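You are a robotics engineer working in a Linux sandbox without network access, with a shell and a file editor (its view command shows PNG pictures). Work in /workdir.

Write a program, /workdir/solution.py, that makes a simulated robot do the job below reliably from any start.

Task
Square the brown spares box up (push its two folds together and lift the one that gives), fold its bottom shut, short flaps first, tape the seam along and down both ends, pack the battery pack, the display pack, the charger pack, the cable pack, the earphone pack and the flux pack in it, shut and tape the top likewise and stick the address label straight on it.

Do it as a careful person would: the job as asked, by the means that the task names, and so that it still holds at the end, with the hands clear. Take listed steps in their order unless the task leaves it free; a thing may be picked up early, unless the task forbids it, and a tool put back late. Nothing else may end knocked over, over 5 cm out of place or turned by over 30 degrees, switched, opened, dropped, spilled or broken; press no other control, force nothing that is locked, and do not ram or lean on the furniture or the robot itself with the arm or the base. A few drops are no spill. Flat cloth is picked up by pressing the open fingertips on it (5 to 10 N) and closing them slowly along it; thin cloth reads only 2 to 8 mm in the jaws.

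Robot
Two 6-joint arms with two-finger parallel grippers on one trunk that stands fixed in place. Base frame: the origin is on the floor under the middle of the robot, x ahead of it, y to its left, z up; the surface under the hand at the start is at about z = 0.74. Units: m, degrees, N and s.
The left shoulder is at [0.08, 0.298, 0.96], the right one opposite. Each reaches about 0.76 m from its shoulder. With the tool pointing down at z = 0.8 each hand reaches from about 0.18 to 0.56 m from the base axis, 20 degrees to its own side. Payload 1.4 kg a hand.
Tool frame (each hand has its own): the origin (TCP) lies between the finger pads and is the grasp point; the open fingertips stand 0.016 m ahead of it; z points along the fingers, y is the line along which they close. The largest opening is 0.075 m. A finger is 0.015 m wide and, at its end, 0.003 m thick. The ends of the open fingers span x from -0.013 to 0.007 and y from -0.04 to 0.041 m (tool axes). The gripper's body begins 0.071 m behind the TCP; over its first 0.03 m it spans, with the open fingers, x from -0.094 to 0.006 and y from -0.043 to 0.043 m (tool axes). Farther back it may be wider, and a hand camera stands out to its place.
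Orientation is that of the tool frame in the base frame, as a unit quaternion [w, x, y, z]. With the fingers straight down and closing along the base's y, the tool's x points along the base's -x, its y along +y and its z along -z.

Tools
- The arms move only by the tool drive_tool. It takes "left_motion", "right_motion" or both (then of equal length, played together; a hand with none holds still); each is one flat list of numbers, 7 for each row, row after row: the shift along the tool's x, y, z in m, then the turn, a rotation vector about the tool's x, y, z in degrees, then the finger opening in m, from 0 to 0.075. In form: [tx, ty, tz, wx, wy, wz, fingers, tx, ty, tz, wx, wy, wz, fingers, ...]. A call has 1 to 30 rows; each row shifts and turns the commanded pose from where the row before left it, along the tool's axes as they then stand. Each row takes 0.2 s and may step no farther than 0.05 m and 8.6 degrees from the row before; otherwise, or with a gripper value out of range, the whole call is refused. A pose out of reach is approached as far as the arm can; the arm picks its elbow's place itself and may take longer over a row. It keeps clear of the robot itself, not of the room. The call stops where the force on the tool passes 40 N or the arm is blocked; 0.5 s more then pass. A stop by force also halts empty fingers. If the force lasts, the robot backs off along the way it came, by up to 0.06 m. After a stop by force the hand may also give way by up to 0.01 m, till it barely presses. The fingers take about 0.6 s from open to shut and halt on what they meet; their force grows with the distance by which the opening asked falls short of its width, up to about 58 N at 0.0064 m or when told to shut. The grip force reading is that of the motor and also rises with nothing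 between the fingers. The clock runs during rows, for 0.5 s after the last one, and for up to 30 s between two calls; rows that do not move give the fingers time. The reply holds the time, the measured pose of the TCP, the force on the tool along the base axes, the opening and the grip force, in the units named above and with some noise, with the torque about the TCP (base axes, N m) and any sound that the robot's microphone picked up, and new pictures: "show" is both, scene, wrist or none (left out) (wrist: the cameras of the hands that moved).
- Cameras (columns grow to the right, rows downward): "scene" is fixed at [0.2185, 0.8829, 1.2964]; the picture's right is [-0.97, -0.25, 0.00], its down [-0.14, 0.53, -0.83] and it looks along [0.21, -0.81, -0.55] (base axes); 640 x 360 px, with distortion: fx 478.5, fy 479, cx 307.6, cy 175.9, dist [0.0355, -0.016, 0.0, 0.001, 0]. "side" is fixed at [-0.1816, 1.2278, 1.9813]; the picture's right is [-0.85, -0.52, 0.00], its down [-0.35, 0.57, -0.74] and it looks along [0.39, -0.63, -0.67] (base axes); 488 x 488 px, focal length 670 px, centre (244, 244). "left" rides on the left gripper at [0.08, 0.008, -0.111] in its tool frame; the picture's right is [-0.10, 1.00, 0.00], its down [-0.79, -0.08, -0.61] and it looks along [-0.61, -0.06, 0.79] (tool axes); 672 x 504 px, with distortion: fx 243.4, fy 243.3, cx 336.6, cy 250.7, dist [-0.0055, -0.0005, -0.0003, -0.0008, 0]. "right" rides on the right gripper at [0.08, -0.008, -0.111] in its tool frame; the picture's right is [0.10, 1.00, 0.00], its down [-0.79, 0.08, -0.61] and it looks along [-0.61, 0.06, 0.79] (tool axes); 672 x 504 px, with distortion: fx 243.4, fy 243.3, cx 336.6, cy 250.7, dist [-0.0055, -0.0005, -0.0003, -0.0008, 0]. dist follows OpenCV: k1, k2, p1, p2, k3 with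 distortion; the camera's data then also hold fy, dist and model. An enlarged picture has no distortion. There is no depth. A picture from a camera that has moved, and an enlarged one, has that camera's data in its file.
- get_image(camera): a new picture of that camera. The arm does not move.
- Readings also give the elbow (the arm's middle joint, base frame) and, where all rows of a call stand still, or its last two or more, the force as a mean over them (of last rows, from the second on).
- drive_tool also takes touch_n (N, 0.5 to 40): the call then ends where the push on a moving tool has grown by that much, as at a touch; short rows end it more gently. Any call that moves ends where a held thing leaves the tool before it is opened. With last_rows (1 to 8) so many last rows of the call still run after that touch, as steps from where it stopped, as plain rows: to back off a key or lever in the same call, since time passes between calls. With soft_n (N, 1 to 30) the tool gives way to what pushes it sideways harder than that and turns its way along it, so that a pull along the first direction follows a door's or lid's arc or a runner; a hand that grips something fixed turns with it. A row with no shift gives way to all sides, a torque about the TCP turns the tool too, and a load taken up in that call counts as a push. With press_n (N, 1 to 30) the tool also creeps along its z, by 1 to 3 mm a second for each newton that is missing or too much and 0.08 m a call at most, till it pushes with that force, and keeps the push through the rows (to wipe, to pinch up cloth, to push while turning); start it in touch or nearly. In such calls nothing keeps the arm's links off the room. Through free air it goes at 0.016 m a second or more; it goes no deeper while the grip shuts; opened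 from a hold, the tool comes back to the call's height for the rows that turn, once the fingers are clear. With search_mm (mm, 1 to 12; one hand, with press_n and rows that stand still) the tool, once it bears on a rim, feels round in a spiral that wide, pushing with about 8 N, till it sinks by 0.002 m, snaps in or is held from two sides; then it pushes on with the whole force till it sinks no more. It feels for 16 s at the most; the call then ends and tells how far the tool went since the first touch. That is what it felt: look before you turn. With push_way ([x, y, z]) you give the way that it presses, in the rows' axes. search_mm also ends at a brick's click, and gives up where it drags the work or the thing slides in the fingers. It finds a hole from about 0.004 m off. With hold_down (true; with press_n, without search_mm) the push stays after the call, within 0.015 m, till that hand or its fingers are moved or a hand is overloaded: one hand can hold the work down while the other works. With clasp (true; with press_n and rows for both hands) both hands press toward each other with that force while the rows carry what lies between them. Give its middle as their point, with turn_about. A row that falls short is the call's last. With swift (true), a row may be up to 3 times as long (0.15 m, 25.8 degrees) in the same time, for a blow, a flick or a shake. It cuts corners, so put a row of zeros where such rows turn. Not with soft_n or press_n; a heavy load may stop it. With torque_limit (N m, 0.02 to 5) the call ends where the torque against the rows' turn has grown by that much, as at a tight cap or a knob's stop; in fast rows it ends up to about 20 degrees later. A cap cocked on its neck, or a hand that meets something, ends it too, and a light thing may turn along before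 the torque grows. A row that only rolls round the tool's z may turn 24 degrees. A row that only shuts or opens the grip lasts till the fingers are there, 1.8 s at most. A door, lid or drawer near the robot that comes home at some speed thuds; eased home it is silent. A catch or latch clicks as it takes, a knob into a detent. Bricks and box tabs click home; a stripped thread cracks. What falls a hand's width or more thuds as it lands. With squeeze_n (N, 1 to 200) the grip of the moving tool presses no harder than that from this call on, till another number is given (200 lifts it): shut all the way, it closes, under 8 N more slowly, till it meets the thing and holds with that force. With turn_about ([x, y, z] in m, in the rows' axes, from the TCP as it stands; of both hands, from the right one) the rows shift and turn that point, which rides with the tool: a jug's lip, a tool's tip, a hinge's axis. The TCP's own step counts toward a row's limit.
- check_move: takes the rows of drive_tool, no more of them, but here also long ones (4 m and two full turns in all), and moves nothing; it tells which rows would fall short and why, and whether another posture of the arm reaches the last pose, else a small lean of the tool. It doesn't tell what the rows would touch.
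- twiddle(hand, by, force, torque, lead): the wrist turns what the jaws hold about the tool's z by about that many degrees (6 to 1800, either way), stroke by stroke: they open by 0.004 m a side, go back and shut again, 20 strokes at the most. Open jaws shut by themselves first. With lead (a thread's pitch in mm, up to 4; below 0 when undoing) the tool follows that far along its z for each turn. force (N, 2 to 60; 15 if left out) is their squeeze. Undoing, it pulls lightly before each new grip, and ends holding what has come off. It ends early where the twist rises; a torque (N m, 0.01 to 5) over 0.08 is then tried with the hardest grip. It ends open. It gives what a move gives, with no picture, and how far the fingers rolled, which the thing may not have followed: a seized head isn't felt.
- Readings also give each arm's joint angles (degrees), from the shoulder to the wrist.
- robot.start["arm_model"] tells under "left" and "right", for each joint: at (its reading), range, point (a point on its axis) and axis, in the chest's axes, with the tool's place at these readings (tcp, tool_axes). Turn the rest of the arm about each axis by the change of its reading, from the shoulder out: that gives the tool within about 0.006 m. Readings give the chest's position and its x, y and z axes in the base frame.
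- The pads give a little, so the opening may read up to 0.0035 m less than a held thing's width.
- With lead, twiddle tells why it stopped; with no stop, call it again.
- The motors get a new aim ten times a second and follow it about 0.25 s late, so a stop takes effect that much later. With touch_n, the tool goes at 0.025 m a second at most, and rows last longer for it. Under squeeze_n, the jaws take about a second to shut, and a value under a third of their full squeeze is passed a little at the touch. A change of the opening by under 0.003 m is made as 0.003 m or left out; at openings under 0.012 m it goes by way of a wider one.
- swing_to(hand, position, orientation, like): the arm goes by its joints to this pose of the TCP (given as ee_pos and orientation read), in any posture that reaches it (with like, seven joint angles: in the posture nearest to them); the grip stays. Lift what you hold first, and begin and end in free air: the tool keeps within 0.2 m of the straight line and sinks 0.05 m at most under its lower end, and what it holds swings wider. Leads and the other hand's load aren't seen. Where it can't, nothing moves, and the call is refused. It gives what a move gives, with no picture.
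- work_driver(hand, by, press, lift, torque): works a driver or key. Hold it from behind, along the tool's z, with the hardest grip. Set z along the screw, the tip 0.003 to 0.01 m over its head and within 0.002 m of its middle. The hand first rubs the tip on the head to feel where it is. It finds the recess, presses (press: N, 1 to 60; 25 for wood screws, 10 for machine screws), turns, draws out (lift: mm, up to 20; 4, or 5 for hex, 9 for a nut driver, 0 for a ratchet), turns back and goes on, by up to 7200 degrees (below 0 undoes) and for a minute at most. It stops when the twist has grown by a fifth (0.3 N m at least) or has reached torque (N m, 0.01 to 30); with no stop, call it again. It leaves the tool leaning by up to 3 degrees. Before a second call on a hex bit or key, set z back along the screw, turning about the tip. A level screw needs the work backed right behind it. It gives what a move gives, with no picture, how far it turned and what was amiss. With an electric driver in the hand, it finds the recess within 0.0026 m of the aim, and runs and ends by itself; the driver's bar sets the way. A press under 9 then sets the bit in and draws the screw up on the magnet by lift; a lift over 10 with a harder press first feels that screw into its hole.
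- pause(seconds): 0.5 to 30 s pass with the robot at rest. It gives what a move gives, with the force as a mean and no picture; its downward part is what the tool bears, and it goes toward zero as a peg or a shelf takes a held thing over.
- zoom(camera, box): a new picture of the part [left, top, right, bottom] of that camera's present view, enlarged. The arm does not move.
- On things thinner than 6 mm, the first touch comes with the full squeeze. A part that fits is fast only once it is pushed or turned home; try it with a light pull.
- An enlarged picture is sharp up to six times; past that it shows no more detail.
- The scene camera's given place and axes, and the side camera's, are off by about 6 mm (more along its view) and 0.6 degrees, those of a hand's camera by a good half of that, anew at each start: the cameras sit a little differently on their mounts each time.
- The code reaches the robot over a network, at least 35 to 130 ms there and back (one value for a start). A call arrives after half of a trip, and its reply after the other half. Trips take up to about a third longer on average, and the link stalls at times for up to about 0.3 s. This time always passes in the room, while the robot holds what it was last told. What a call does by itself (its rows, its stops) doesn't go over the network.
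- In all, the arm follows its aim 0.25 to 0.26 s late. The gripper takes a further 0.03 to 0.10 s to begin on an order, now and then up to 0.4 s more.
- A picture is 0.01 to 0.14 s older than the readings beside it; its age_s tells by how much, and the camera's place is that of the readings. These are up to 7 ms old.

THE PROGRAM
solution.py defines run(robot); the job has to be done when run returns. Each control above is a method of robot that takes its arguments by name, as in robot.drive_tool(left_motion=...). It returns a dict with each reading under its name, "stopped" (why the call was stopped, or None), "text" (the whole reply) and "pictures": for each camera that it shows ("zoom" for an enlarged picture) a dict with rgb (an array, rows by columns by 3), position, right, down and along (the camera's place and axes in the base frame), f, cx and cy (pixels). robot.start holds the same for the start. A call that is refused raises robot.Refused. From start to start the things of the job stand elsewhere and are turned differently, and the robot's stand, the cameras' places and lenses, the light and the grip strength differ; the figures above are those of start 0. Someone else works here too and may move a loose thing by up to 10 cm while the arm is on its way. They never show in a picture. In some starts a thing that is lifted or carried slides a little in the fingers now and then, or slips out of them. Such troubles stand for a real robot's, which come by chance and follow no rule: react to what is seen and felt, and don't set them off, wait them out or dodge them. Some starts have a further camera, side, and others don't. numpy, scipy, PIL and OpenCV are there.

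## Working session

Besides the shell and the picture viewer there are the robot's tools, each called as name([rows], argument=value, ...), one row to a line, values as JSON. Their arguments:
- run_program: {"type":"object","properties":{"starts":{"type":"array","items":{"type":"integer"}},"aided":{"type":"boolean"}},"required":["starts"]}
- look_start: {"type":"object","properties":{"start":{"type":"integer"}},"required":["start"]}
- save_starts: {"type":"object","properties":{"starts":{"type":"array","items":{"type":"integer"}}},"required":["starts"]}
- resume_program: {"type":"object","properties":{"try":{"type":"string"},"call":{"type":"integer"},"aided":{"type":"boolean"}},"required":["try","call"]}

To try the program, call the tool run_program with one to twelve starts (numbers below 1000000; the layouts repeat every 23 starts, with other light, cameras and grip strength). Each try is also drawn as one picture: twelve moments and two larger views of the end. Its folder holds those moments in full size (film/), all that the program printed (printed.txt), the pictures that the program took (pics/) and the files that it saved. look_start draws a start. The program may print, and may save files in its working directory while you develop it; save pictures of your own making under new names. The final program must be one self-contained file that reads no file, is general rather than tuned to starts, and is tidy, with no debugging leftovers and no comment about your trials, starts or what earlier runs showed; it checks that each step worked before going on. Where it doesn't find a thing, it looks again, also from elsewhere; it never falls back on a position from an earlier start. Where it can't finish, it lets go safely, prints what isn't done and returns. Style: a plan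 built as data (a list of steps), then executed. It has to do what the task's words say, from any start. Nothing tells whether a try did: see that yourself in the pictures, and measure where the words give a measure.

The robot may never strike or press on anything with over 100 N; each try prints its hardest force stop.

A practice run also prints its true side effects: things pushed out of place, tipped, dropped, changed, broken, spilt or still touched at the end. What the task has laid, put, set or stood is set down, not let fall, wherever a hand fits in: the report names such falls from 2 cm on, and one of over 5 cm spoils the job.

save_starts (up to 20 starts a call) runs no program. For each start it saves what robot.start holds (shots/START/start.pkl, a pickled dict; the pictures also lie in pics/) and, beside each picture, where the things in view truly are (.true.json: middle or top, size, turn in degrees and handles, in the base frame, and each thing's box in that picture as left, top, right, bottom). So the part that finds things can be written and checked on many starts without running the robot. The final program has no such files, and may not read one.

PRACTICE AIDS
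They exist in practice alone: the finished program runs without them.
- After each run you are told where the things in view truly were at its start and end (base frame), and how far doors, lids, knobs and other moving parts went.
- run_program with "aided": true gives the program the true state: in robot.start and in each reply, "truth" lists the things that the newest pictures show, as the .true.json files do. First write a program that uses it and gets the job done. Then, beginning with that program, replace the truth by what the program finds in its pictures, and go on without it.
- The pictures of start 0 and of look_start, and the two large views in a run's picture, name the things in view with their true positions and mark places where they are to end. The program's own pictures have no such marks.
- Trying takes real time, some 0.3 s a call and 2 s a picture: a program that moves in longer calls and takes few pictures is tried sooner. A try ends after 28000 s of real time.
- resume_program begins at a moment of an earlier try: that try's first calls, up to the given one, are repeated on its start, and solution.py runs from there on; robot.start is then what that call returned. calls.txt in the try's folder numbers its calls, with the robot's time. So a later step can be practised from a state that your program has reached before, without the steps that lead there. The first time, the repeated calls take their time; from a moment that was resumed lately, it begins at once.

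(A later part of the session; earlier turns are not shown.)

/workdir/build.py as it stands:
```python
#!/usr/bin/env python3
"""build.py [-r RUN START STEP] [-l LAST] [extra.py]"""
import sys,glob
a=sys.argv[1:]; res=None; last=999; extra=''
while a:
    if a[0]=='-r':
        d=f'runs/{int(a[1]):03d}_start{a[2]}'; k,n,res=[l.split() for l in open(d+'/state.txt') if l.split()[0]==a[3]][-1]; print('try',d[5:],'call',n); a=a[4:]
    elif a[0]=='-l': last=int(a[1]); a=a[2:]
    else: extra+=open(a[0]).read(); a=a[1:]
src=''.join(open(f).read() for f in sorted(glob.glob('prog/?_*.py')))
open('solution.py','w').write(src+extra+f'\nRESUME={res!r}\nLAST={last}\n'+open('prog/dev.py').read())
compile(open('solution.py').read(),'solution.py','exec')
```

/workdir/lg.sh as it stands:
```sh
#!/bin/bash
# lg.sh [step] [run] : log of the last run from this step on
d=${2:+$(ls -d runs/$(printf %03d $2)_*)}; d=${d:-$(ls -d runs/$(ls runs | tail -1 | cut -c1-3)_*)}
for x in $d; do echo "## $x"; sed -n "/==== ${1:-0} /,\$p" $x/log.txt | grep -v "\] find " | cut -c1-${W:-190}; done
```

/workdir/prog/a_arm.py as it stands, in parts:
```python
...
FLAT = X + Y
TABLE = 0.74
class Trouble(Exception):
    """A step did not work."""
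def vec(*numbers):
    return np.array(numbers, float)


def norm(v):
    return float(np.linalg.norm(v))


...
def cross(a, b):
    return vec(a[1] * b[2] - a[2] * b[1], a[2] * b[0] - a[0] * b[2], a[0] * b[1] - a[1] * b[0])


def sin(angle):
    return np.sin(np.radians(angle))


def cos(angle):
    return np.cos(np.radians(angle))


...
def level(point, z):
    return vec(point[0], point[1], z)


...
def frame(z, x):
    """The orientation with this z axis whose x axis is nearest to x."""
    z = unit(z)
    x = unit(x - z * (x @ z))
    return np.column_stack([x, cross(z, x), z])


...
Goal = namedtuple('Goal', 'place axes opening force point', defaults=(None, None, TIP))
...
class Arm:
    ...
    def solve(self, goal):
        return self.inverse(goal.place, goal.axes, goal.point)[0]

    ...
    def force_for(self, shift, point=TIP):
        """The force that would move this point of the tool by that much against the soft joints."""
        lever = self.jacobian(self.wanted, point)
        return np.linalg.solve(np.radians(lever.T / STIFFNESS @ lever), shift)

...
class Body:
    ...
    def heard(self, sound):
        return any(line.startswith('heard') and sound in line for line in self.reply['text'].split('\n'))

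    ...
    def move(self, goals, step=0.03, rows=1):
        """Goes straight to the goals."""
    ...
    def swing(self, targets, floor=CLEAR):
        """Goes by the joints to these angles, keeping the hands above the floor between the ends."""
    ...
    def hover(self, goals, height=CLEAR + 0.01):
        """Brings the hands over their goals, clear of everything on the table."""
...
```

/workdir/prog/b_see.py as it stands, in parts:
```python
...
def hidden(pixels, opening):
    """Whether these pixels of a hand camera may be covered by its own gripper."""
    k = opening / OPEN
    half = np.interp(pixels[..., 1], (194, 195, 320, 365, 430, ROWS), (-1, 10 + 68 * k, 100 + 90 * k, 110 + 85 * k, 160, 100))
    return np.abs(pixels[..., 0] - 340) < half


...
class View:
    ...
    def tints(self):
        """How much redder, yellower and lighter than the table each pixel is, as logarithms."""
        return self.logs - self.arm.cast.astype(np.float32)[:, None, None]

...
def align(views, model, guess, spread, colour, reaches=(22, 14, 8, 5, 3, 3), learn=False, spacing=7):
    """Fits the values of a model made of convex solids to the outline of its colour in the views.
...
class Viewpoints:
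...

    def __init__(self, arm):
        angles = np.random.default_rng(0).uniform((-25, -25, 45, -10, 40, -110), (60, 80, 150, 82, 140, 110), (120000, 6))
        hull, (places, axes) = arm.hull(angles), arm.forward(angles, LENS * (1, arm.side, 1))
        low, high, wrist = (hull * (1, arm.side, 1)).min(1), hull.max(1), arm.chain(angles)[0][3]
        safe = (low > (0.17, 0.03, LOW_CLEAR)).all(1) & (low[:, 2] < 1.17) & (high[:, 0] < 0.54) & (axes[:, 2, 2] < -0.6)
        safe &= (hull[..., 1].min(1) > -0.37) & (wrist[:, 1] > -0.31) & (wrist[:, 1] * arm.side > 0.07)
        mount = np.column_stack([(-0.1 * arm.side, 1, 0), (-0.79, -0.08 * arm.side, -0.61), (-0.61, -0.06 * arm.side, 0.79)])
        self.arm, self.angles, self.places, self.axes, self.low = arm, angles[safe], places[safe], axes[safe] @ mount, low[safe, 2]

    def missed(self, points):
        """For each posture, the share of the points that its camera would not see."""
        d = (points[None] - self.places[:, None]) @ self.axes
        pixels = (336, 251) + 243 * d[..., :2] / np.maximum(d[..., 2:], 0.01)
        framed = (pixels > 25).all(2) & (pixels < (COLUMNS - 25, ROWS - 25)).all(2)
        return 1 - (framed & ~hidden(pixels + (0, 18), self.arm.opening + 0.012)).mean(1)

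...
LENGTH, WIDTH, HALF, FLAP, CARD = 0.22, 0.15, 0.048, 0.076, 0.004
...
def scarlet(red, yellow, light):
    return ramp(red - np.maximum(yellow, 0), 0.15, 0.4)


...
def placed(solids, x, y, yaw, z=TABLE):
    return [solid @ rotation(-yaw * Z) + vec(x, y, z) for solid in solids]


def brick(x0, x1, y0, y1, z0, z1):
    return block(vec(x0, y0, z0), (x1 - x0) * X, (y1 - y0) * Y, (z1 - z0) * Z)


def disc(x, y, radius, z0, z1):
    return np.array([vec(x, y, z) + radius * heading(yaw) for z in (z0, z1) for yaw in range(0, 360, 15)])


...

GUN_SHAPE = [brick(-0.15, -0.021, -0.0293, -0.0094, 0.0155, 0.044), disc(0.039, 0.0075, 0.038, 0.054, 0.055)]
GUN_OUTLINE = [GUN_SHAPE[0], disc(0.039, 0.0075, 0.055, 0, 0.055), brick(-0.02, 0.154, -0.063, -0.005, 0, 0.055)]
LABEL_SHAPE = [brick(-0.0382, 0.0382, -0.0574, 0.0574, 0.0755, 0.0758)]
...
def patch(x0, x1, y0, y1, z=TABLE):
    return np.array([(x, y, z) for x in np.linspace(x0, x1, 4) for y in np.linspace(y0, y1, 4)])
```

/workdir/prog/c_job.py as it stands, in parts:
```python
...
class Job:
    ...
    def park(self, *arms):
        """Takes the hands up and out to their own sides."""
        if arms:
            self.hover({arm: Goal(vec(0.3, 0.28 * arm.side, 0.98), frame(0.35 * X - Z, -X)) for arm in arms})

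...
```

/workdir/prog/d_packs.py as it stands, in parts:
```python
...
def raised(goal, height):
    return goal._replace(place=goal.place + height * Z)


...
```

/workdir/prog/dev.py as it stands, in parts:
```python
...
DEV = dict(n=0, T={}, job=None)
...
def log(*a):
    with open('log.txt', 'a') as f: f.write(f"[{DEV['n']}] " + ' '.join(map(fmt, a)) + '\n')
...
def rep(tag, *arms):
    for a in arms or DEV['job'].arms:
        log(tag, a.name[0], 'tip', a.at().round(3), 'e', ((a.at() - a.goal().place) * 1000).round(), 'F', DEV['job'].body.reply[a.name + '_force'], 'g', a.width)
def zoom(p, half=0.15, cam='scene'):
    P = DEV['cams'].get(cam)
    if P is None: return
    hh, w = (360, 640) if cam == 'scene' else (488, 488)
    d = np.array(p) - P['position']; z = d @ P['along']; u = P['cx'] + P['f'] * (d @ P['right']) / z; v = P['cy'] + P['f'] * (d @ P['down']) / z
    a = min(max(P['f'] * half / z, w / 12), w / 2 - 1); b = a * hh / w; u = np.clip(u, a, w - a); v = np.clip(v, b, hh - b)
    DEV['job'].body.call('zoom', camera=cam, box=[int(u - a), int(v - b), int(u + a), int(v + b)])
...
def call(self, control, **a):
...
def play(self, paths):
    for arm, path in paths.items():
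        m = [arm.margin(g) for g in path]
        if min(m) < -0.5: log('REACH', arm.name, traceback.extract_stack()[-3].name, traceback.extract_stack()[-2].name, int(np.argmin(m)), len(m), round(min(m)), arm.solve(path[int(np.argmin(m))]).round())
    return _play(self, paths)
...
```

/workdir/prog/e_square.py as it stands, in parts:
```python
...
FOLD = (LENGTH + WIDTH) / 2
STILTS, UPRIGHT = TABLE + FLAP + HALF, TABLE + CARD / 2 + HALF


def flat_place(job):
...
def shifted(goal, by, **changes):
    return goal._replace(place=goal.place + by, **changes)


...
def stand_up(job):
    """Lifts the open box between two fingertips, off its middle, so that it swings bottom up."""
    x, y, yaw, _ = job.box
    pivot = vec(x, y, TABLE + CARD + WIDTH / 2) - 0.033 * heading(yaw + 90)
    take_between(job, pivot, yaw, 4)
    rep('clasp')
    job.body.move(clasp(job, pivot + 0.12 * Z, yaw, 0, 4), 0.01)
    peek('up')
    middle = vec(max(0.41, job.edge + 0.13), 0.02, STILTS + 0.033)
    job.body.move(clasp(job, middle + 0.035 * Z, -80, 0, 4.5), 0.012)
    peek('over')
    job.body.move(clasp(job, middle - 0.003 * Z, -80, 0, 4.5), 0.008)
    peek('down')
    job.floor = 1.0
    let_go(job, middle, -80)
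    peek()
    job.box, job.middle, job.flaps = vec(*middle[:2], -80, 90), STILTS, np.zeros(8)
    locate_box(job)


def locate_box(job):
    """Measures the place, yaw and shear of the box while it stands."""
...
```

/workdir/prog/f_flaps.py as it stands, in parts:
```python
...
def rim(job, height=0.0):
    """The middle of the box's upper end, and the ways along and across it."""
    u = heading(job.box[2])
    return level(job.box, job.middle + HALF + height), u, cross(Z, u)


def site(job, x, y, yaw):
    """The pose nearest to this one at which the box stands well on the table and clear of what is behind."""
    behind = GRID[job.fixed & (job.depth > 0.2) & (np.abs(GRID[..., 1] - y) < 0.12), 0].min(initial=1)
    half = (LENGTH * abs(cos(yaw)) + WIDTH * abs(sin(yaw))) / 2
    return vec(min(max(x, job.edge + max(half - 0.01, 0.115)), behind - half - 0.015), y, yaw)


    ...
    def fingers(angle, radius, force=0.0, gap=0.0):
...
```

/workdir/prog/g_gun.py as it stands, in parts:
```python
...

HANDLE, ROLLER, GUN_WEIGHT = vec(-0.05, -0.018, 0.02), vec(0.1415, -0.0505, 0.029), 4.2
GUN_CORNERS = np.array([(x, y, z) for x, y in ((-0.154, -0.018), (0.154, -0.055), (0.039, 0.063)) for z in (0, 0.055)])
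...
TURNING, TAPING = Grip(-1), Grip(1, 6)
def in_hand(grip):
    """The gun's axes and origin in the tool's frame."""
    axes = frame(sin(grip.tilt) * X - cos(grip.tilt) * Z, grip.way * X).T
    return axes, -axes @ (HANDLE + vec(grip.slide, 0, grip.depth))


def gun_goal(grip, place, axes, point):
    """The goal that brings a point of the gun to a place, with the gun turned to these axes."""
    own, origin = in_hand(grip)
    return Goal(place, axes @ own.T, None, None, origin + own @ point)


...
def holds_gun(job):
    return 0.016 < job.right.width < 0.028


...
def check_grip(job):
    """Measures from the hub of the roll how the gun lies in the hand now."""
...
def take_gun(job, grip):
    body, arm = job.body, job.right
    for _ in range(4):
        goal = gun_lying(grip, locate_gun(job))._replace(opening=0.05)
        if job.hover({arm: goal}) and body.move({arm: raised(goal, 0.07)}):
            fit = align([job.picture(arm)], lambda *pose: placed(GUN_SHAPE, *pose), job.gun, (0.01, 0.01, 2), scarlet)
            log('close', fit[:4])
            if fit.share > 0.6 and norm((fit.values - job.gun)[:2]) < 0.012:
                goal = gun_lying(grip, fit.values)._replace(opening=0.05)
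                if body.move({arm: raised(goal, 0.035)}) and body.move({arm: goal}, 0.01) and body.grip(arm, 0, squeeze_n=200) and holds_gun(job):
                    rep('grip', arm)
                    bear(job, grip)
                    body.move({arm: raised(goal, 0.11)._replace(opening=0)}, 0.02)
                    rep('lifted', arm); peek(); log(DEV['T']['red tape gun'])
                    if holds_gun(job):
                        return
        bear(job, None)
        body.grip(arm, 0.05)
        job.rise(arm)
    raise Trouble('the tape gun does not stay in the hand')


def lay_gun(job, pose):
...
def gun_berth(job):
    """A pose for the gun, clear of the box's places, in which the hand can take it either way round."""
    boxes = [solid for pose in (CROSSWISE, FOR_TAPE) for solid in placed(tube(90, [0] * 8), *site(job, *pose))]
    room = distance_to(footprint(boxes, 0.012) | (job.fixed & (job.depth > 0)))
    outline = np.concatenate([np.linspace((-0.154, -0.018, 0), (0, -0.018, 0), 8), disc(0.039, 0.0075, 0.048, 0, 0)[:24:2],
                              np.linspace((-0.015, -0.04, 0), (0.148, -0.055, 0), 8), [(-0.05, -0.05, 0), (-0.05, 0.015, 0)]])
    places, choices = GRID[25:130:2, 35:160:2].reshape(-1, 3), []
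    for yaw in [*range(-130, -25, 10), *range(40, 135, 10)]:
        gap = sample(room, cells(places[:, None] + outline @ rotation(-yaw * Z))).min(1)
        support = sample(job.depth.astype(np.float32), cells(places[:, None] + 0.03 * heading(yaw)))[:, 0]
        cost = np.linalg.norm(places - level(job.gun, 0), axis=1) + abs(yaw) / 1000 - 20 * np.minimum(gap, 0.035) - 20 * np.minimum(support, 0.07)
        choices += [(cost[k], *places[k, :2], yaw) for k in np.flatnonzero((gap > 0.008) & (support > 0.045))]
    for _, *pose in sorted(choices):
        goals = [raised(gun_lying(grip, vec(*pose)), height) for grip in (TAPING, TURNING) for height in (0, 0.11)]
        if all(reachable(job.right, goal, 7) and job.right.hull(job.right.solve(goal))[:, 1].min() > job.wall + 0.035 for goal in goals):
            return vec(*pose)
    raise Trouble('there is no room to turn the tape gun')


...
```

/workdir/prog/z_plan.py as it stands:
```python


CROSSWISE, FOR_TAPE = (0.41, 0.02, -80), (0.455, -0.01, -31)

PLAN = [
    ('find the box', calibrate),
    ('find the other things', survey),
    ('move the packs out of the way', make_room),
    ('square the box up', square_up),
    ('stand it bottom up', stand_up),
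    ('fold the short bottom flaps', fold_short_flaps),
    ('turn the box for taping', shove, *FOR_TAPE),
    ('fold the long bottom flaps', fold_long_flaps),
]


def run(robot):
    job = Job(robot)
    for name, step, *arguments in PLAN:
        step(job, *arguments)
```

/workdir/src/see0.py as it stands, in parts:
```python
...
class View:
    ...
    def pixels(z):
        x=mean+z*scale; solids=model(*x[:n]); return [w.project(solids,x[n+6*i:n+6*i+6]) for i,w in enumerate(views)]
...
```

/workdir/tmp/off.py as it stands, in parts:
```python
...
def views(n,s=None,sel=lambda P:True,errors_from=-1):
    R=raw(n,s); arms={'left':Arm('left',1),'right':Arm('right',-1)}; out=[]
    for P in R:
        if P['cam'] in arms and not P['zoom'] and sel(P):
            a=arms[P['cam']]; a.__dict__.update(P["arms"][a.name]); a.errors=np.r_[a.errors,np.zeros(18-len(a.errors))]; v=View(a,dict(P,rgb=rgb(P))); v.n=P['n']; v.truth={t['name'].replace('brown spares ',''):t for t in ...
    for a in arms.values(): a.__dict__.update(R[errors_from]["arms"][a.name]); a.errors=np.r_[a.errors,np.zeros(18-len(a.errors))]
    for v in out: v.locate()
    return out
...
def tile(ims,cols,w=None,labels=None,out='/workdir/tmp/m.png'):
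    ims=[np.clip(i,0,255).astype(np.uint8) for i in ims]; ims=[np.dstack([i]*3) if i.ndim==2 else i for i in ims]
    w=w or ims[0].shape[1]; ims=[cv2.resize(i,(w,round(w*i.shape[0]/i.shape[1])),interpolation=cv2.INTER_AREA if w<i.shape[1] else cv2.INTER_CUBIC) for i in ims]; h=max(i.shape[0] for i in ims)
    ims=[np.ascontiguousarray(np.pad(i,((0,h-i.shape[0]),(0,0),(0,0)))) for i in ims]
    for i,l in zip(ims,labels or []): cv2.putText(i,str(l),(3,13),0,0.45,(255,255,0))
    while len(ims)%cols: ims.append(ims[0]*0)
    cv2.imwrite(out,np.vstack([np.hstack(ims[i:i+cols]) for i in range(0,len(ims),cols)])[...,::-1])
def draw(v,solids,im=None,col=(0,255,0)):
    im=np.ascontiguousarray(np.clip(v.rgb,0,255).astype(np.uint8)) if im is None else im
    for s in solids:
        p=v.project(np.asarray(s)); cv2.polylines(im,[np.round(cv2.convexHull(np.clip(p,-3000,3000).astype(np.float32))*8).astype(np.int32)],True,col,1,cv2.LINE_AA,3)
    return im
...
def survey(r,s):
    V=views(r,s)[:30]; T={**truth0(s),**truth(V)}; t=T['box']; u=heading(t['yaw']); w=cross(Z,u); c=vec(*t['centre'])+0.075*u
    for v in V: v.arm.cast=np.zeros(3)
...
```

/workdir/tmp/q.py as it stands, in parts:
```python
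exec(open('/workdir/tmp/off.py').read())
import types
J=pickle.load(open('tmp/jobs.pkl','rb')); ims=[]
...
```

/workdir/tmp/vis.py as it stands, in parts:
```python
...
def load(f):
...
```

View /workdir/tmp/m.png

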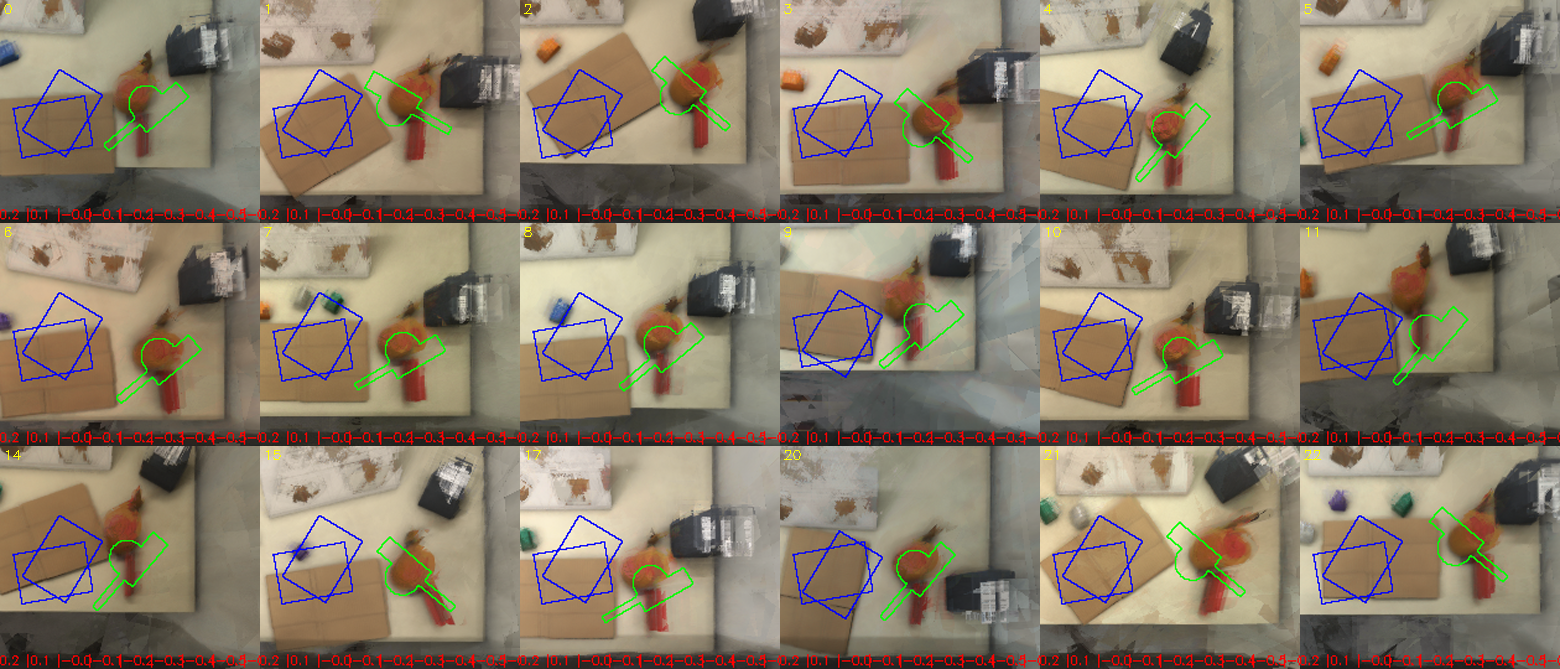

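```bash
cd /workdir && python3 - <<'E'
p='/workdir/prog/g_gun.py'; s=open(p).read()
s=s.replace("""    outline = np.concatenate([np.linspace((-0.154, -0.018, 0), (0, -0.018, 0), 8), disc(0.039, 0.0075, 0.048, 0, 0)[:24:2],
                              np.linspace((-0.015, -0.04, 0), (0.148, -0.055, 0), 8), [(-0.05, -0.05, 0), (-0.05, 0.015, 0)]])
""","""    outline = np.concatenate([patch(-0.15, -0.04, -0.048, 0.012), patch(0, 0.148, -0.055, -0.015), disc(0.039, 0.0075, 0.048, 0, 0)[:24]])
""")
open(p,'w').write(s)
p='/workdir/prog/e_square.py'; s=open(p).read()
s=s.replace("middle = vec(max(0.41, job.edge + 0.13), 0.02, STILTS + 0.033)","middle = level(site(job, *CROSSWISE), STILTS + 0.033) + max(y - 0.17, 0) * Y")
s=s.replace("STILTS, UPRIGHT = TABLE + FLAP + HALF, TABLE + CARD / 2 + HALF\n","STILTS, UPRIGHT = TABLE + FLAP + HALF, TABLE + CARD / 2 + HALF\nCROSSWISE, FOR_TAPE = (0.41, 0.02, -80), (0.455, -0.01, -31)\n")
open(p,'w').write(s)
p='/workdir/prog/z_plan.py'; s=open(p).read()
s=s.replace("CROSSWISE, FOR_TAPE = (0.41, 0.02, -80), (0.455, -0.01, -31)\n\n","")
s=s.replace("""    ('turn the box for taping', shove, *FOR_TAPE),
    ('fold the long bottom flaps', fold_long_flaps),
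""","""    ('lay the tape gun ready', turn_gun),
    ('turn the box for taping', shove, *FOR_TAPE),
    ('fold the long bottom flaps', fold_long_flaps),
    ('tape the bottom', tape),
""")
open(p,'w').write(s)
E
cat > prog/h_tape.py <<'E'


# ---------------------------------------------------------------- taping

END, ROLLER_RADIUS, LEG, LAST_LEAN = LENGTH / 2 + CARD, 0.012, 0.056, 56


def press_down(job, goal, stages):
    """Presses the left hand on the box by stages of (height, force, opening), without letting it wander."""
    trim = np.zeros(3)
    for height, force, opening in stages:
        pressing = raised(goal, height)._replace(opening=opening, force=trim - force * Z)
        job.body.play({job.left: [pressing] * 2})
        trim = trim + 0.6 * job.left.force_for((goal.place - job.left.at()) * FLAT)
        rep('press', job.left)
    return pressing


def hold_seam(job):
    """Shuts both long flaps with the left hand's two fingers."""
    middle, u, _ = rim(job, 0.003)
    goal = Goal(middle - 0.02 * u, frame(u - Z, -u), 0.07)
    job.hover({job.left: goal})
    job.body.move({job.left: raised(goal, 0.04)}, 0.012)
    return press_down(job, goal, [(0.03, 2, 0.07), (0.02, 7, 0.06), (0.01, 12, 0.05), (0, 16, 0.044), (0, 22, 0.044)])


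def hold_beside(job):
    """Moves the left hand off the seam and holds the box down beside it."""
    (middle, u, v), body, left = rim(job, 0.003), job.body, job.left
    goal, here = Goal(middle - 0.01 * u + 0.058 * v, frame(0.45 * u - Z - 0.55 * v, -u), 0), left.goal()
    body.move({left: here}, rows=2)
    body.move({left: raised(here, 0.015)})
    body.move({left: raised(goal, 0.015)})
    body.move({left: raised(goal, 0.002)}, rows=2)
    return press_down(job, goal, [(0, force, 0) for force in (3, 9, 18)])


class Roller:
    """Leads the gun's roller round the box, with a set force against it and learnt forces along and across the seam.

    A place is (along, up) from the middle of the seam. The side is 0 on the first end wall, 90 on top, 180 on the last.
    """

    def __init__(self, job):
        self.job, self.hold = job, None
        self.middle, self.u, self.v = rim(job, 0.003)
        self.effort, self.ripped = np.zeros(2), False

    def goal(self, along, up, lean):
        x, y = sin(lean) * self.u - cos(lean) * Z, sin(lean) * Z + cos(lean) * self.u
        return gun_goal(self.job.grip, self.middle + along * self.u + up * Z, np.column_stack([x, y, cross(x, y)]), ROLLER)

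    def at(self):
        return (self.job.right.at(self.goal(0, 0, 0).point) - self.middle) @ np.column_stack([self.u, Z])

    def step(self, along, up, side, lean, force, free=False, gain=0.6):
        job, goal = self.job, self.goal(along, up, lean)
        normal, ways = cos(side) * self.u + sin(side) * Z, np.array([cos(side) * Z - sin(side) * self.u, self.v])
        if not free:
            goal = shifted(goal, normal * np.clip((job.right.at(goal.point) - goal.place) @ normal, -0.012, 0.012))
        job.body.play({job.right: [goal._replace(force=self.effort @ ways - force * normal)], job.left: [self.hold]})
        miss = ways @ (goal.place - job.right.at(goal.point))
        log(f'side {side} lean {lean:.0f} at', (self.at() * 1000).round(), 'miss', (miss * 1000).round(), 'N', force, self.effort.round(1), 'rip' * job.body.heard('rip'))
        self.effort = np.clip(self.effort + gain * ways @ job.right.force_for(miss @ ways, goal.point), -5, 5)
        self.ripped |= job.body.heard('rip')
        if not holds_gun(job):
            raise Trouble('the tape gun has slipped')


def lay_first_leg(job, roller):
    """Sticks the tape's end on the first end wall and rolls up it. Tells where the roller runs on that wall."""
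    wall = END + ROLLER_RADIUS
    job.body.move({job.right: roller.goal(wall + 0.02, -LEG, 0)}, 0.015)
    check_grip(job); gunrep(roller)
    for gap in (0.014, 0.009, 0.004):
        roller.step(wall + gap, -LEG, 0, 0, 0, free=True)
    for force in (2, 4):
        roller.step(wall - 0.006, -LEG, 0, 0, force, gain=0)
    gunrep(roller)
    roller.effort[0] += 1
    for up in np.arange(0.005 - LEG, -0.009, 0.005):
        roller.step(wall, up, 0, 0, 5)
    check_grip(job); gunrep(roller)
    roller.step(wall, -0.005, 0, 0, 3)
    if not roller.ripped:
        raise Trouble('the tape does not stick')
    return roller.at()[0]


def lay_seam(job, roller, wall):
    """Rolls round the first edge and along the seam. Tells how high the roller runs at its end."""
    for up, side in ((0.002, 0), (0.009, 20), (0.014, 45)):
        roller.step(wall, up, side, 0, 1.5, free=True)
    for back in (0.006, 0.012, 0.018):
        roller.step(wall - back, 0.014, 90, 0, 1, free=True)
    for k, along in enumerate(np.arange(wall - 0.028, 0.035, -0.008)):
        roller.step(along, ROLLER_RADIUS, 90, k / 2, min(3 + k, 5))
    gunrep(roller)
    roller.hold = hold_beside(job)
    for k, along in enumerate(np.arange(0.028, -0.1, -0.01)):
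        if k % 6 == 0:
            check_grip(job); gunrep(roller)
        roller.step(along, ROLLER_RADIUS, 90, np.interp(along, (-0.092, 0.03), (LAST_LEAN, 5)), 5)
    return roller.at()[1]


def lay_last_leg(job, roller, wall, top):
    """Rolls round the last edge, with little force past the step in it, and down the wall. Then the blade cuts."""
    for inset, drop, side, force in ((0.024, 0, 90, 3), (0.016, -0.002, 90, 1.5), (0.008, 0, 110, 1.5), (0.001, 0.006, 150, 1.5),
                                     (-0.002, 0.014, 180, 1), (-0.002, 0.021, 180, 1), (0, 0.028, 180, 1.5)):
        roller.step(wall + inset, top - drop, side, LAST_LEAN, force, free=True)
    gunrep(roller)
    for k, drop in enumerate(np.linspace(0.03, LEG + ROLLER_RADIUS, 8)):
        roller.step(wall, top - drop, 180, LAST_LEAN, min(3 + k, 5))
    check_grip(job); gunrep(roller)
    for lean in np.arange(LAST_LEAN - 5, 24, -4):
        roller.step(wall, top - LEG - ROLLER_RADIUS, 180, lean, 5)
        if job.body.heard('snap'):
            return lean
    raise Trouble('the tape is not cut')


def tape(job):
    body, left, right, roller = job.body, job.left, job.right, Roller(job)
    job.park(left)
    take_gun(job, TAPING)
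    check_grip(job)
    body.swing({right: right.solve(roller.goal(0.2, 0.01, 0))}, 0.84)
    roller.hold = hold_seam(job)
    wall = lay_first_leg(job, roller)
    top = lay_seam(job, roller, wall)
    lean = lay_last_leg(job, roller, wall - 2 * (END + ROLLER_RADIUS), top)
    along, up = roller.at()
    body.move({right: roller.goal(along - 0.022, up, lean)}, rows=3)
    body.move({right: roller.goal(along - 0.022, 0.04, lean)})
    gunrep(roller); zoom(roller.middle - 0.1 * roller.u, 0.1)
    body.move({left: left.goal()}, rows=2)
    body.move({left: raised(left.goal(), 0.04)})
    job.park(left)
    body.move({right: roller.goal(0.1, 0.05, 10)})
    body.move({right: roller.goal(0.2, 0.01, 0)})
    lay_gun(job, job.berth)
    job.flaps[:4] = 90
    locate_box(job)
E
cat >> prog/dev.py <<'E'
def gunrep(r):
    if not DEV['T']: return
    job = DEV['job']; job.body.call('get_image', camera='side' if 'side' in DEV['cams'] else 'scene'); t = DEV['T']['red tape gun']
    if t['n'] < DEV['n']: job.body.call('get_image', camera='right'); t = DEV['T']['red tape gun']
    A, o = in_hand(job.grip); B = np.column_stack([r.u, r.v, Z]); bx = DEV['T']['box']
    shift = level(vec(*bx['centre']) + 0.077 * r.v * np.sign((r.middle - bx['centre']) @ r.v) - r.middle, 0)
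    e = [((vec(*p) - shift - job.right.at(o + A @ q)) @ B * 1000).round() for p, q in ((t['centre'], vec(0, 0, 0.029)), (t['handles'][0], vec(-0.094, -0.018, 0.029)))]
    log('GUN', 'centre', e[0], 'handle', e[1], 'roller~', (e[0] + 1.5 * (e[0] - e[1])).round(), 'box shift', (shift @ B * 1000).round()[:2], bx['yaw'], bx['tilt'], DEV['n'] - bx['n'])
E
python3 tmp/q.py | cut -c1-40 | paste - - -; ./build.py -r 68 22 6
```

```text
0 [  0.432  -0.272 -50.   ] [  0.455  -0	1 [ 0.424 -0.312 50.   ] [  0.455  -0.01	2 [ 0.488 -0.352 50.   ] [  0.455  -0.01
3 [ 0.384 -0.296 50.   ] [  0.455  -0.01	4 [  0.368  -0.208 -40.   ] [  0.455  -0	5 [ 0.472 -0.28  60.   ] [  0.455  -0.01
6 [  0.36   -0.296 -50.   ] [  0.455  -0	7 [  0.352  -0.248 -60.   ] [  0.455  -0	8 [  0.384  -0.216 -40.   ] [  0.455  -0
9 [  0.424  -0.208 -40.   ] [  0.4629  -	10 [  0.336  -0.184 -40.   ] [  0.455  -	11 [  0.424  -0.208 -40.   ] [  0.455  -
14 [  0.392  -0.208 -40.   ] [  0.455  -	15 [ 0.376 -0.304 50.   ] [  0.455  -0.0	17 [  0.32   -0.184 -50.   ] [  0.455  -
20 [  0.392  -0.224 -40.   ] [  0.4041  	21 [ 0.424 -0.336 50.   ] [  0.455  -0.0	22 [ 0.472 -0.344 50.   ] [  0.455  -0.0
try 068_start22 call 276
```

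resume_program(try="068_start22", call=276, aided=true)

```text
start 22: the program ran to its end; ended at 503 s after 42 calls; force stops 0; side effects: none; picture: runs/069_start22/film.png
truly, at the start (base frame, m): brown spares box middle [0.46, 0.005, 0.742], turned -90.0 degrees; battery pack middle [0.604, 0.322, 0.751], turned 67.0 degrees; brown spares box inside top [0.418, 0.005, 0.818], turned -90.0 degrees; display pack middle [0.375, 0.304, 0.752], turned 9.0 degrees; charger pack middle [0.541, 0.175, 0.758], turned -10.0 degrees; cable pack middle [0.619, 0.228, 0.754], turned -87.0 degrees; earphone pack middle [0.63, -0.141, 0.755], turned 52.0 degrees; flux pack middle [0.638, 0.062, 0.756], turned -4.0 degrees; address label middle [0.595, -0.497, 0.815], turned -90.0 degrees; brown spares box back bottom flap middle [0.374, -0.145, 0.751], turned to 0.0 degrees (shut 90.0, open 0.0); brown spares box front bottom flap middle [0.374, 0.005, 0.742], turned to 0.0 degrees (shut 90.0, open 0.0); brown spares box back wall middle [0.46, -0.145, 0.751], turned to 178.0 degrees (shut 90.0, open 0.0); brown spares box left bottom flap middle [0.378, 0.04, 0.748], turned to 0.0 degrees (shut 90.0, open 0.0); brown spares box left wall middle [0.46, 0.04, 0.748], turned to 2.0 degrees (shut 90.0, open 0.0); brown spares box back top flap middle [0.546, -0.145, 0.751], turned to 0.0 degrees (shut 90.0, open 0.0); brown spares box front top flap middle [0.546, 0.005, 0.742], turned to 0.0 degrees (shut 90.0, open 0.0)
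truly, at the end (base frame, m): brown spares box middle [0.339, 0.008, 0.864], turned -80.0 degrees; battery pack middle [0.604, 0.322, 0.751], turned 67.0 degrees; brown spares box inside top [0.415, 0.021, 0.906], turned -80.0 degrees; display pack middle [0.375, 0.304, 0.752], turned 9.0 degrees; charger pack middle [0.362, 0.522, 0.758], turned -170.0 degrees; cable pack middle [0.357, 0.429, 0.754], turned -5.0 degrees; earphone pack middle [0.69, 0.291, 0.755], turned 89.0 degrees; flux pack middle [0.513, 0.288, 0.756], turned 17.0 degrees; address label middle [0.595, -0.497, 0.815], turned -90.0 degrees; brown spares box left wall middle [0.397, 0.129, 0.864], turned to 87.8 degrees (shut 90.0, open 0.0); brown spares box left bottom flap middle [0.402, 0.091, 0.906], turned to 93.7 degrees (shut 90.0, open 0.0); red tape gun middle [0.483, -0.349, 0.769], turned 2.0 degrees; brown spares box front bottom flap middle [0.34, 0.008, 0.95], turned to 0.2 degrees (shut 90.0, open 0.0); brown spares box left top flap middle [0.397, 0.129, 0.782], turned to 0.0 degrees (shut 90.0, open 0.0); brown spares box back bottom flap middle [0.493, 0.029, 0.95], turned to -1.5 degrees (shut 90.0, open 0.0); brown spares box right wall middle [0.434, -0.092, 0.864], turned to 87.8 degrees (shut 90.0, open 0.0)
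truly, parts that move: brown spares box back bottom flap turns from 90 (shut) to 0 (open) degrees: 0 at the start, -1.5 to 0 on the way, -1.5 at the end; brown spares box front bottom flap turns from 90 (shut) to 0 (open) degrees: 0 at the start, 0 to 0.2 on the way, 0.2 at the end; brown spares box back wall turns from 90 (shut) to 0 (open) degrees: 178 at the start, 89.7 to 178 on the way, 92.2 at the end; brown spares box left bottom flap turns from 90 (shut) to 0 (open) degrees: 0 at the start, 0 to 154.5 on the way, 93.7 at the end; brown spares box left wall turns from 90 (shut) to 0 (open) degrees: 2 at the start, 2 to 90.3 on the way, 87.8 at the end; brown spares box back top flap turns from 90 (shut) to 0 (open) degrees: 0 at the start, 0 to 0 on the way, 0 at the end; brown spares box front top flap turns from 90 (shut) to 0 (open) degrees: 0 at the start, 0 to 0 on the way, 0 at the end; brown spares box right bottom flap turns from 90 (shut) to 0 (open) degrees: -0 at the start, -0 to 153.9 on the way, 93.2 at the end
TROUBLE the tape gun does not stay in the hand
```

```bash
cd /workdir && ./lg.sh 6; cat > tmp/q.py <<'E'
exec(open('/workdir/tmp/off.py').read())
V=views(69); ims=[]
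for v in V[2:5]:
    ims+=[draw(v,placed(GUN_SHAPE,0.476,-0.348,2))]
v=V[4]; ims.append(255*scarlet(*v.tints())*(0.5+0.5*v.clear))
tile(ims,2,600)
E
python3 tmp/q.py
```

```text
## runs/069_start22
[276] ==== 6 lay the tape gun ready  clock 429.6
[280] gun [0.474 -0.3492 2.123] (0.483 -0.349 0.769) 2
[280] berth [0.472 -0.352 50]
[284] gun [0.4743 -0.3479 2.509] (0.483 -0.349 0.769) 2
[287] close ([0.4744 -0.3486 1.941] [0.009994 0.00204 0.5681] 0.5091 28)
[293] gun [0.4735 -0.3445 2.322] (0.483 -0.349 0.769) 2
[296] close ([0.4736 -0.3483 1.893] [0.009994 0.002045 0.5719] 0.5185 28)
[302] gun [0.4733 -0.3447 2.32] (0.483 -0.349 0.769) 2
[305] close ([0.4741 -0.3482 1.989] [0.001851 0.002041 0.5961] 0.5263 30)
[311] gun [0.4737 -0.3449 2.281] (0.483 -0.349 0.769) 2
[314] close ([0.4743 -0.3482 1.998] [0.00184 0.002046 0.5962] 0.5424 32)
[316] TROUBLE the tape gun does not stay in the hand
[318]  T: c=[0.4153 0.01854 0.864] front=[0.339, 0.008, 0.864] yaw=-80.0 tilt=90 th=[87.8] LB=94
```

View /workdir/tmp/m.png

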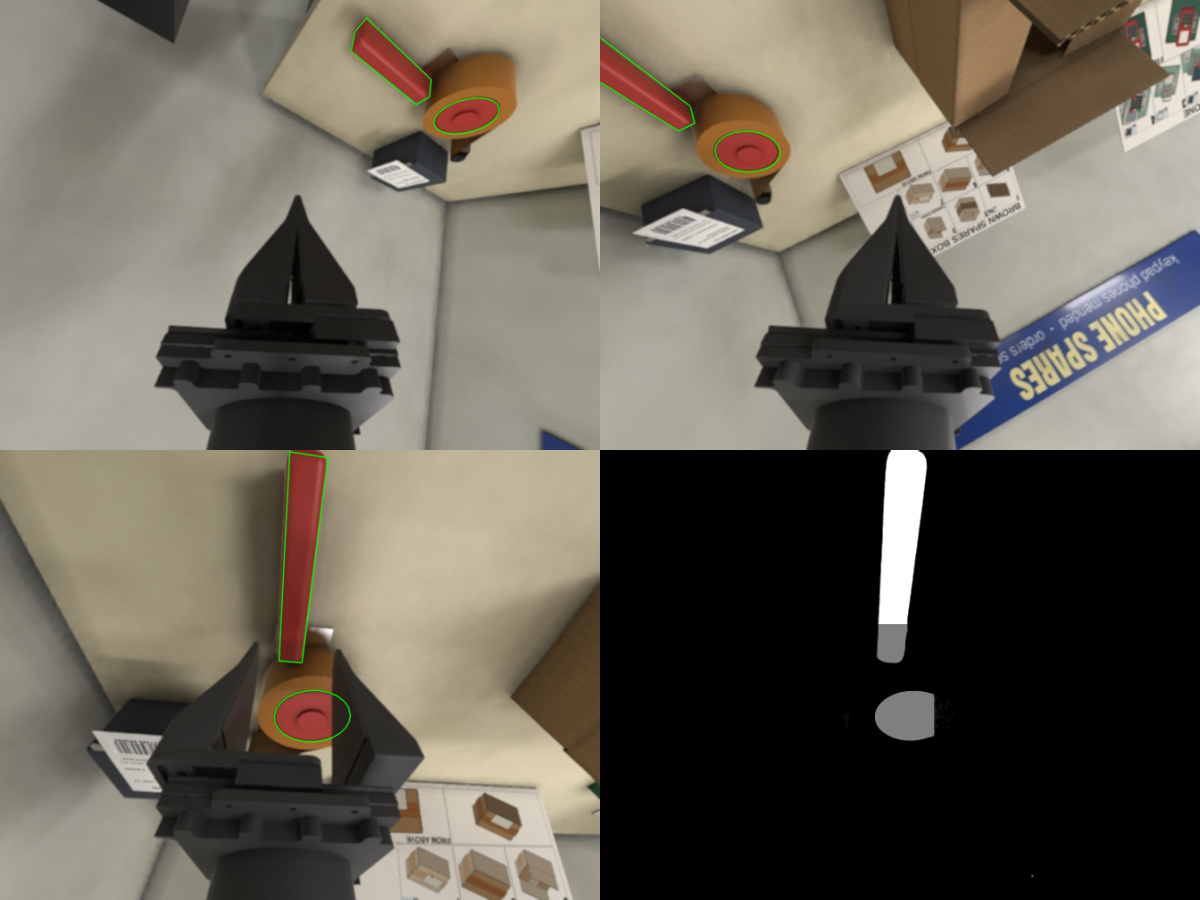

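```bash
cd /workdir && python3 - <<'E'
p='/workdir/prog/b_see.py'; s=open(p).read()
s=s.replace("""    return np.abs(pixels[..., 0] - 340) < half
""","""    aside = np.abs(pixels[..., 0] - 338)
    return (aside < half) & ((aside > 60 * k - 11) | (pixels[..., 1] > 322))
""")
s=s.replace("""    def __init__(self, arm):
        angles = np.random""","""    def __init__(self, arm):
        angles = np.random""")
s=s.replace("return 1 - (framed & ~hidden(pixels + (0, 18), self.arm.opening + 0.012)).mean(1)","return 1 - (framed & ~hidden(pixels + (0, 18), self.arm.opening + 0.012) & ~hidden(pixels, 0)).mean(1)")
open(p,'w').write(s)
E
cat > tmp/q.py <<'E'
exec(open('/workdir/tmp/off.py').read())
def shape(w,h,c,x0,x1,yc,r):
    return [np.array([(x,yc+s*a,0.029+t*b) for x in (x0,x1) for s in (-1,1) for t in (-1,1) for a,b in ((w,h-c),(w-c,h))]),disc(0.039,0.0075,r,0.054,0.055)]
g=(0.012,0.016,0.004,-0.15,-0.021,-0.018,0.038)
V=views(69); S=[V[:8]]; P=[(0.474,-0.348,2)]
J=pickle.load(open('tmp/jobs.pkl','rb'))
for s in (0,4,5,8,9): S.append(survey(60,s)[0]); P.append(J[s]['gun'])
for V,p in zip(S,P):
    f=align(V,lambda x,y,a,*q: placed(shape(*q),x,y,a),(*p,*g),(0.01,0.01,3,.003,.003,.003,.005,.005,.003,.003),scarlet,spacing=4); print(f.values,round(f.share,2),f.count)
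E
python3 tmp/q.py
```

```text
[ 0.4745 -0.3469  2.0988  0.011   0.0164  0.0047 -0.1487 -0.0211 -0.0202  0.0383] 0.92 894
[ 0.4589 -0.2373  0.0501  0.0104  0.0156  0.0028 -0.1496 -0.0211 -0.0193  0.038 ] 0.91 1900
[ 0.3693 -0.2069 -3.3429  0.0102  0.0159  0.0021 -0.1501 -0.0205 -0.0193  0.0378] 0.92 1807
[ 0.4751 -0.2838 -8.4874  0.0105  0.0161  0.0034 -0.1487 -0.0211 -0.0197  0.038 ] 0.93 2090
[ 0.4142 -0.2398 -4.6261  0.0106  0.0157  0.0028 -0.1496 -0.0207 -0.0197  0.038 ] 0.9 1765
[ 0.5186 -0.1964  0.5712  0.0105  0.0158  0.0025 -0.1492 -0.0208 -0.0195  0.0382] 0.89 1942
```

```bash
cd /workdir && python3 - <<'E'
p='/workdir/prog/b_see.py'; s=open(p).read()
s=s.replace("""GUN_SHAPE = [brick(-0.15, -0.021, -0.0293, -0.0094, 0.0155, 0.044), disc(0.039, 0.0075, 0.038, 0.054, 0.055)]
""","""GUN_SHAPE = [np.vstack([brick(-0.149, -0.021, -0.03, -0.008, 0.017, 0.041), brick(-0.149, -0.021, -0.026, -0.012, 0.013, 0.045)]),
             disc(0.039, 0.0083, 0.038, 0.054, 0.055)]
""")
open(p,'w').write(s)
p='/workdir/prog/g_gun.py'; s=open(p).read()
s=s.replace("vec(-0.05, -0.018, 0.02)","vec(-0.05, -0.019, 0.02)").replace("if fit.share > 0.6 and norm((fit.values - job.gun)[:2]) < 0.012","if fit.share > 0.45 and norm((fit.values - job.gun)[:2]) < 0.012")
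open(p,'w').write(s)
E
./build.py -r 68 22 6
```

```text
try 068_start22 call 276
```

resume_program(try="068_start22", call=276, aided=true)

```text
start 22: the program ran to its end; ended at 653 s after 207 calls; force stops 0; side effects: so carton back bottom is still touched; so gun is still touched; picture: runs/070_start22/film.png
truly, at the start (base frame, m): brown spares box middle [0.46, 0.005, 0.742], turned -90.0 degrees; battery pack middle [0.604, 0.322, 0.751], turned 67.0 degrees; brown spares box inside top [0.418, 0.005, 0.818], turned -90.0 degrees; display pack middle [0.375, 0.304, 0.752], turned 9.0 degrees; charger pack middle [0.541, 0.175, 0.758], turned -10.0 degrees; cable pack middle [0.619, 0.228, 0.754], turned -87.0 degrees; earphone pack middle [0.63, -0.141, 0.755], turned 52.0 degrees; flux pack middle [0.638, 0.062, 0.756], turned -4.0 degrees; address label middle [0.595, -0.497, 0.815], turned -90.0 degrees; brown spares box back bottom flap middle [0.374, -0.145, 0.751], turned to 0.0 degrees (shut 90.0, open 0.0); brown spares box front bottom flap middle [0.374, 0.005, 0.742], turned to 0.0 degrees (shut 90.0, open 0.0); brown spares box back wall middle [0.46, -0.145, 0.751], turned to 178.0 degrees (shut 90.0, open 0.0); brown spares box left bottom flap middle [0.378, 0.04, 0.748], turned to 0.0 degrees (shut 90.0, open 0.0); brown spares box left wall middle [0.46, 0.04, 0.748], turned to 2.0 degrees (shut 90.0, open 0.0); brown spares box back top flap middle [0.546, -0.145, 0.751], turned to 0.0 degrees (shut 90.0, open 0.0); brown spares box front top flap middle [0.546, 0.005, 0.742], turned to 0.0 degrees (shut 90.0, open 0.0)
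truly, at the end (base frame, m): brown spares box middle [0.452, -0.119, 0.864], turned -21.0 degrees; battery pack middle [0.604, 0.322, 0.751], turned 67.0 degrees; brown spares box inside top [0.479, -0.047, 0.906], turned -21.0 degrees; display pack middle [0.375, 0.304, 0.752], turned 9.0 degrees; charger pack middle [0.362, 0.522, 0.758], turned -170.0 degrees; cable pack middle [0.357, 0.429, 0.754], turned -5.0 degrees; earphone pack middle [0.69, 0.291, 0.755], turned 89.0 degrees; flux pack middle [0.513, 0.288, 0.756], turned 17.0 degrees; address label middle [0.595, -0.497, 0.815], turned -90.0 degrees; brown spares box back bottom flap middle [0.488, -0.009, 0.912], turned to 90.4 degrees (shut 90.0, open 0.0); brown spares box back wall middle [0.501, 0.027, 0.864], turned to 87.9 degrees (shut 90.0, open 0.0); red tape gun middle [0.343, 0.052, 1.01], turned -30.0 degrees; brown spares box left bottom flap middle [0.408, -0.018, 0.906], turned to 93.5 degrees (shut 90.0, open 0.0); brown spares box front bottom flap middle [0.465, -0.083, 0.912], turned to 90.4 degrees (shut 90.0, open 0.0); brown spares box right bottom flap middle [0.545, -0.073, 0.906], turned to 93.2 degrees (shut 90.0, open 0.0); brown spares box left wall middle [0.372, -0.006, 0.864], turned to 92.1 degrees (shut 90.0, open 0.0)
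truly, parts that move: brown spares box back bottom flap turns from 90 (shut) to 0 (open) degrees: 0 at the start, -1.5 to 90.5 on the way, 90.4 at the end; brown spares box front bottom flap turns from 90 (shut) to 0 (open) degrees: 0 at the start, 0 to 90.5 on the way, 90.4 at the end; brown spares box back wall turns from 90 (shut) to 0 (open) degrees: 178 at the start, 87.9 to 178 on the way, 87.9 at the end; brown spares box left bottom flap turns from 90 (shut) to 0 (open) degrees: 0 at the start, 0 to 93.7 on the way, 93.5 at the end; brown spares box left wall turns from 90 (shut) to 0 (open) degrees: 2 at the start, 2 to 92.1 on the way, 92.1 at the end; brown spares box back top flap turns from 90 (shut) to 0 (open) degrees: 0 at the start, -1 to 4.3 on the way, 0.4 at the end; brown spares box front top flap turns from 90 (shut) to 0 (open) degrees: 0 at the start, -0.3 to 3.8 on the way, 2.1 at the end; brown spares box right bottom flap turns from 90 (shut) to 0 (open) degrees: 93.2 at the start, 92.9 to 94 on the way, 93.2 at the end
TROUBLE the tape is not cut
```

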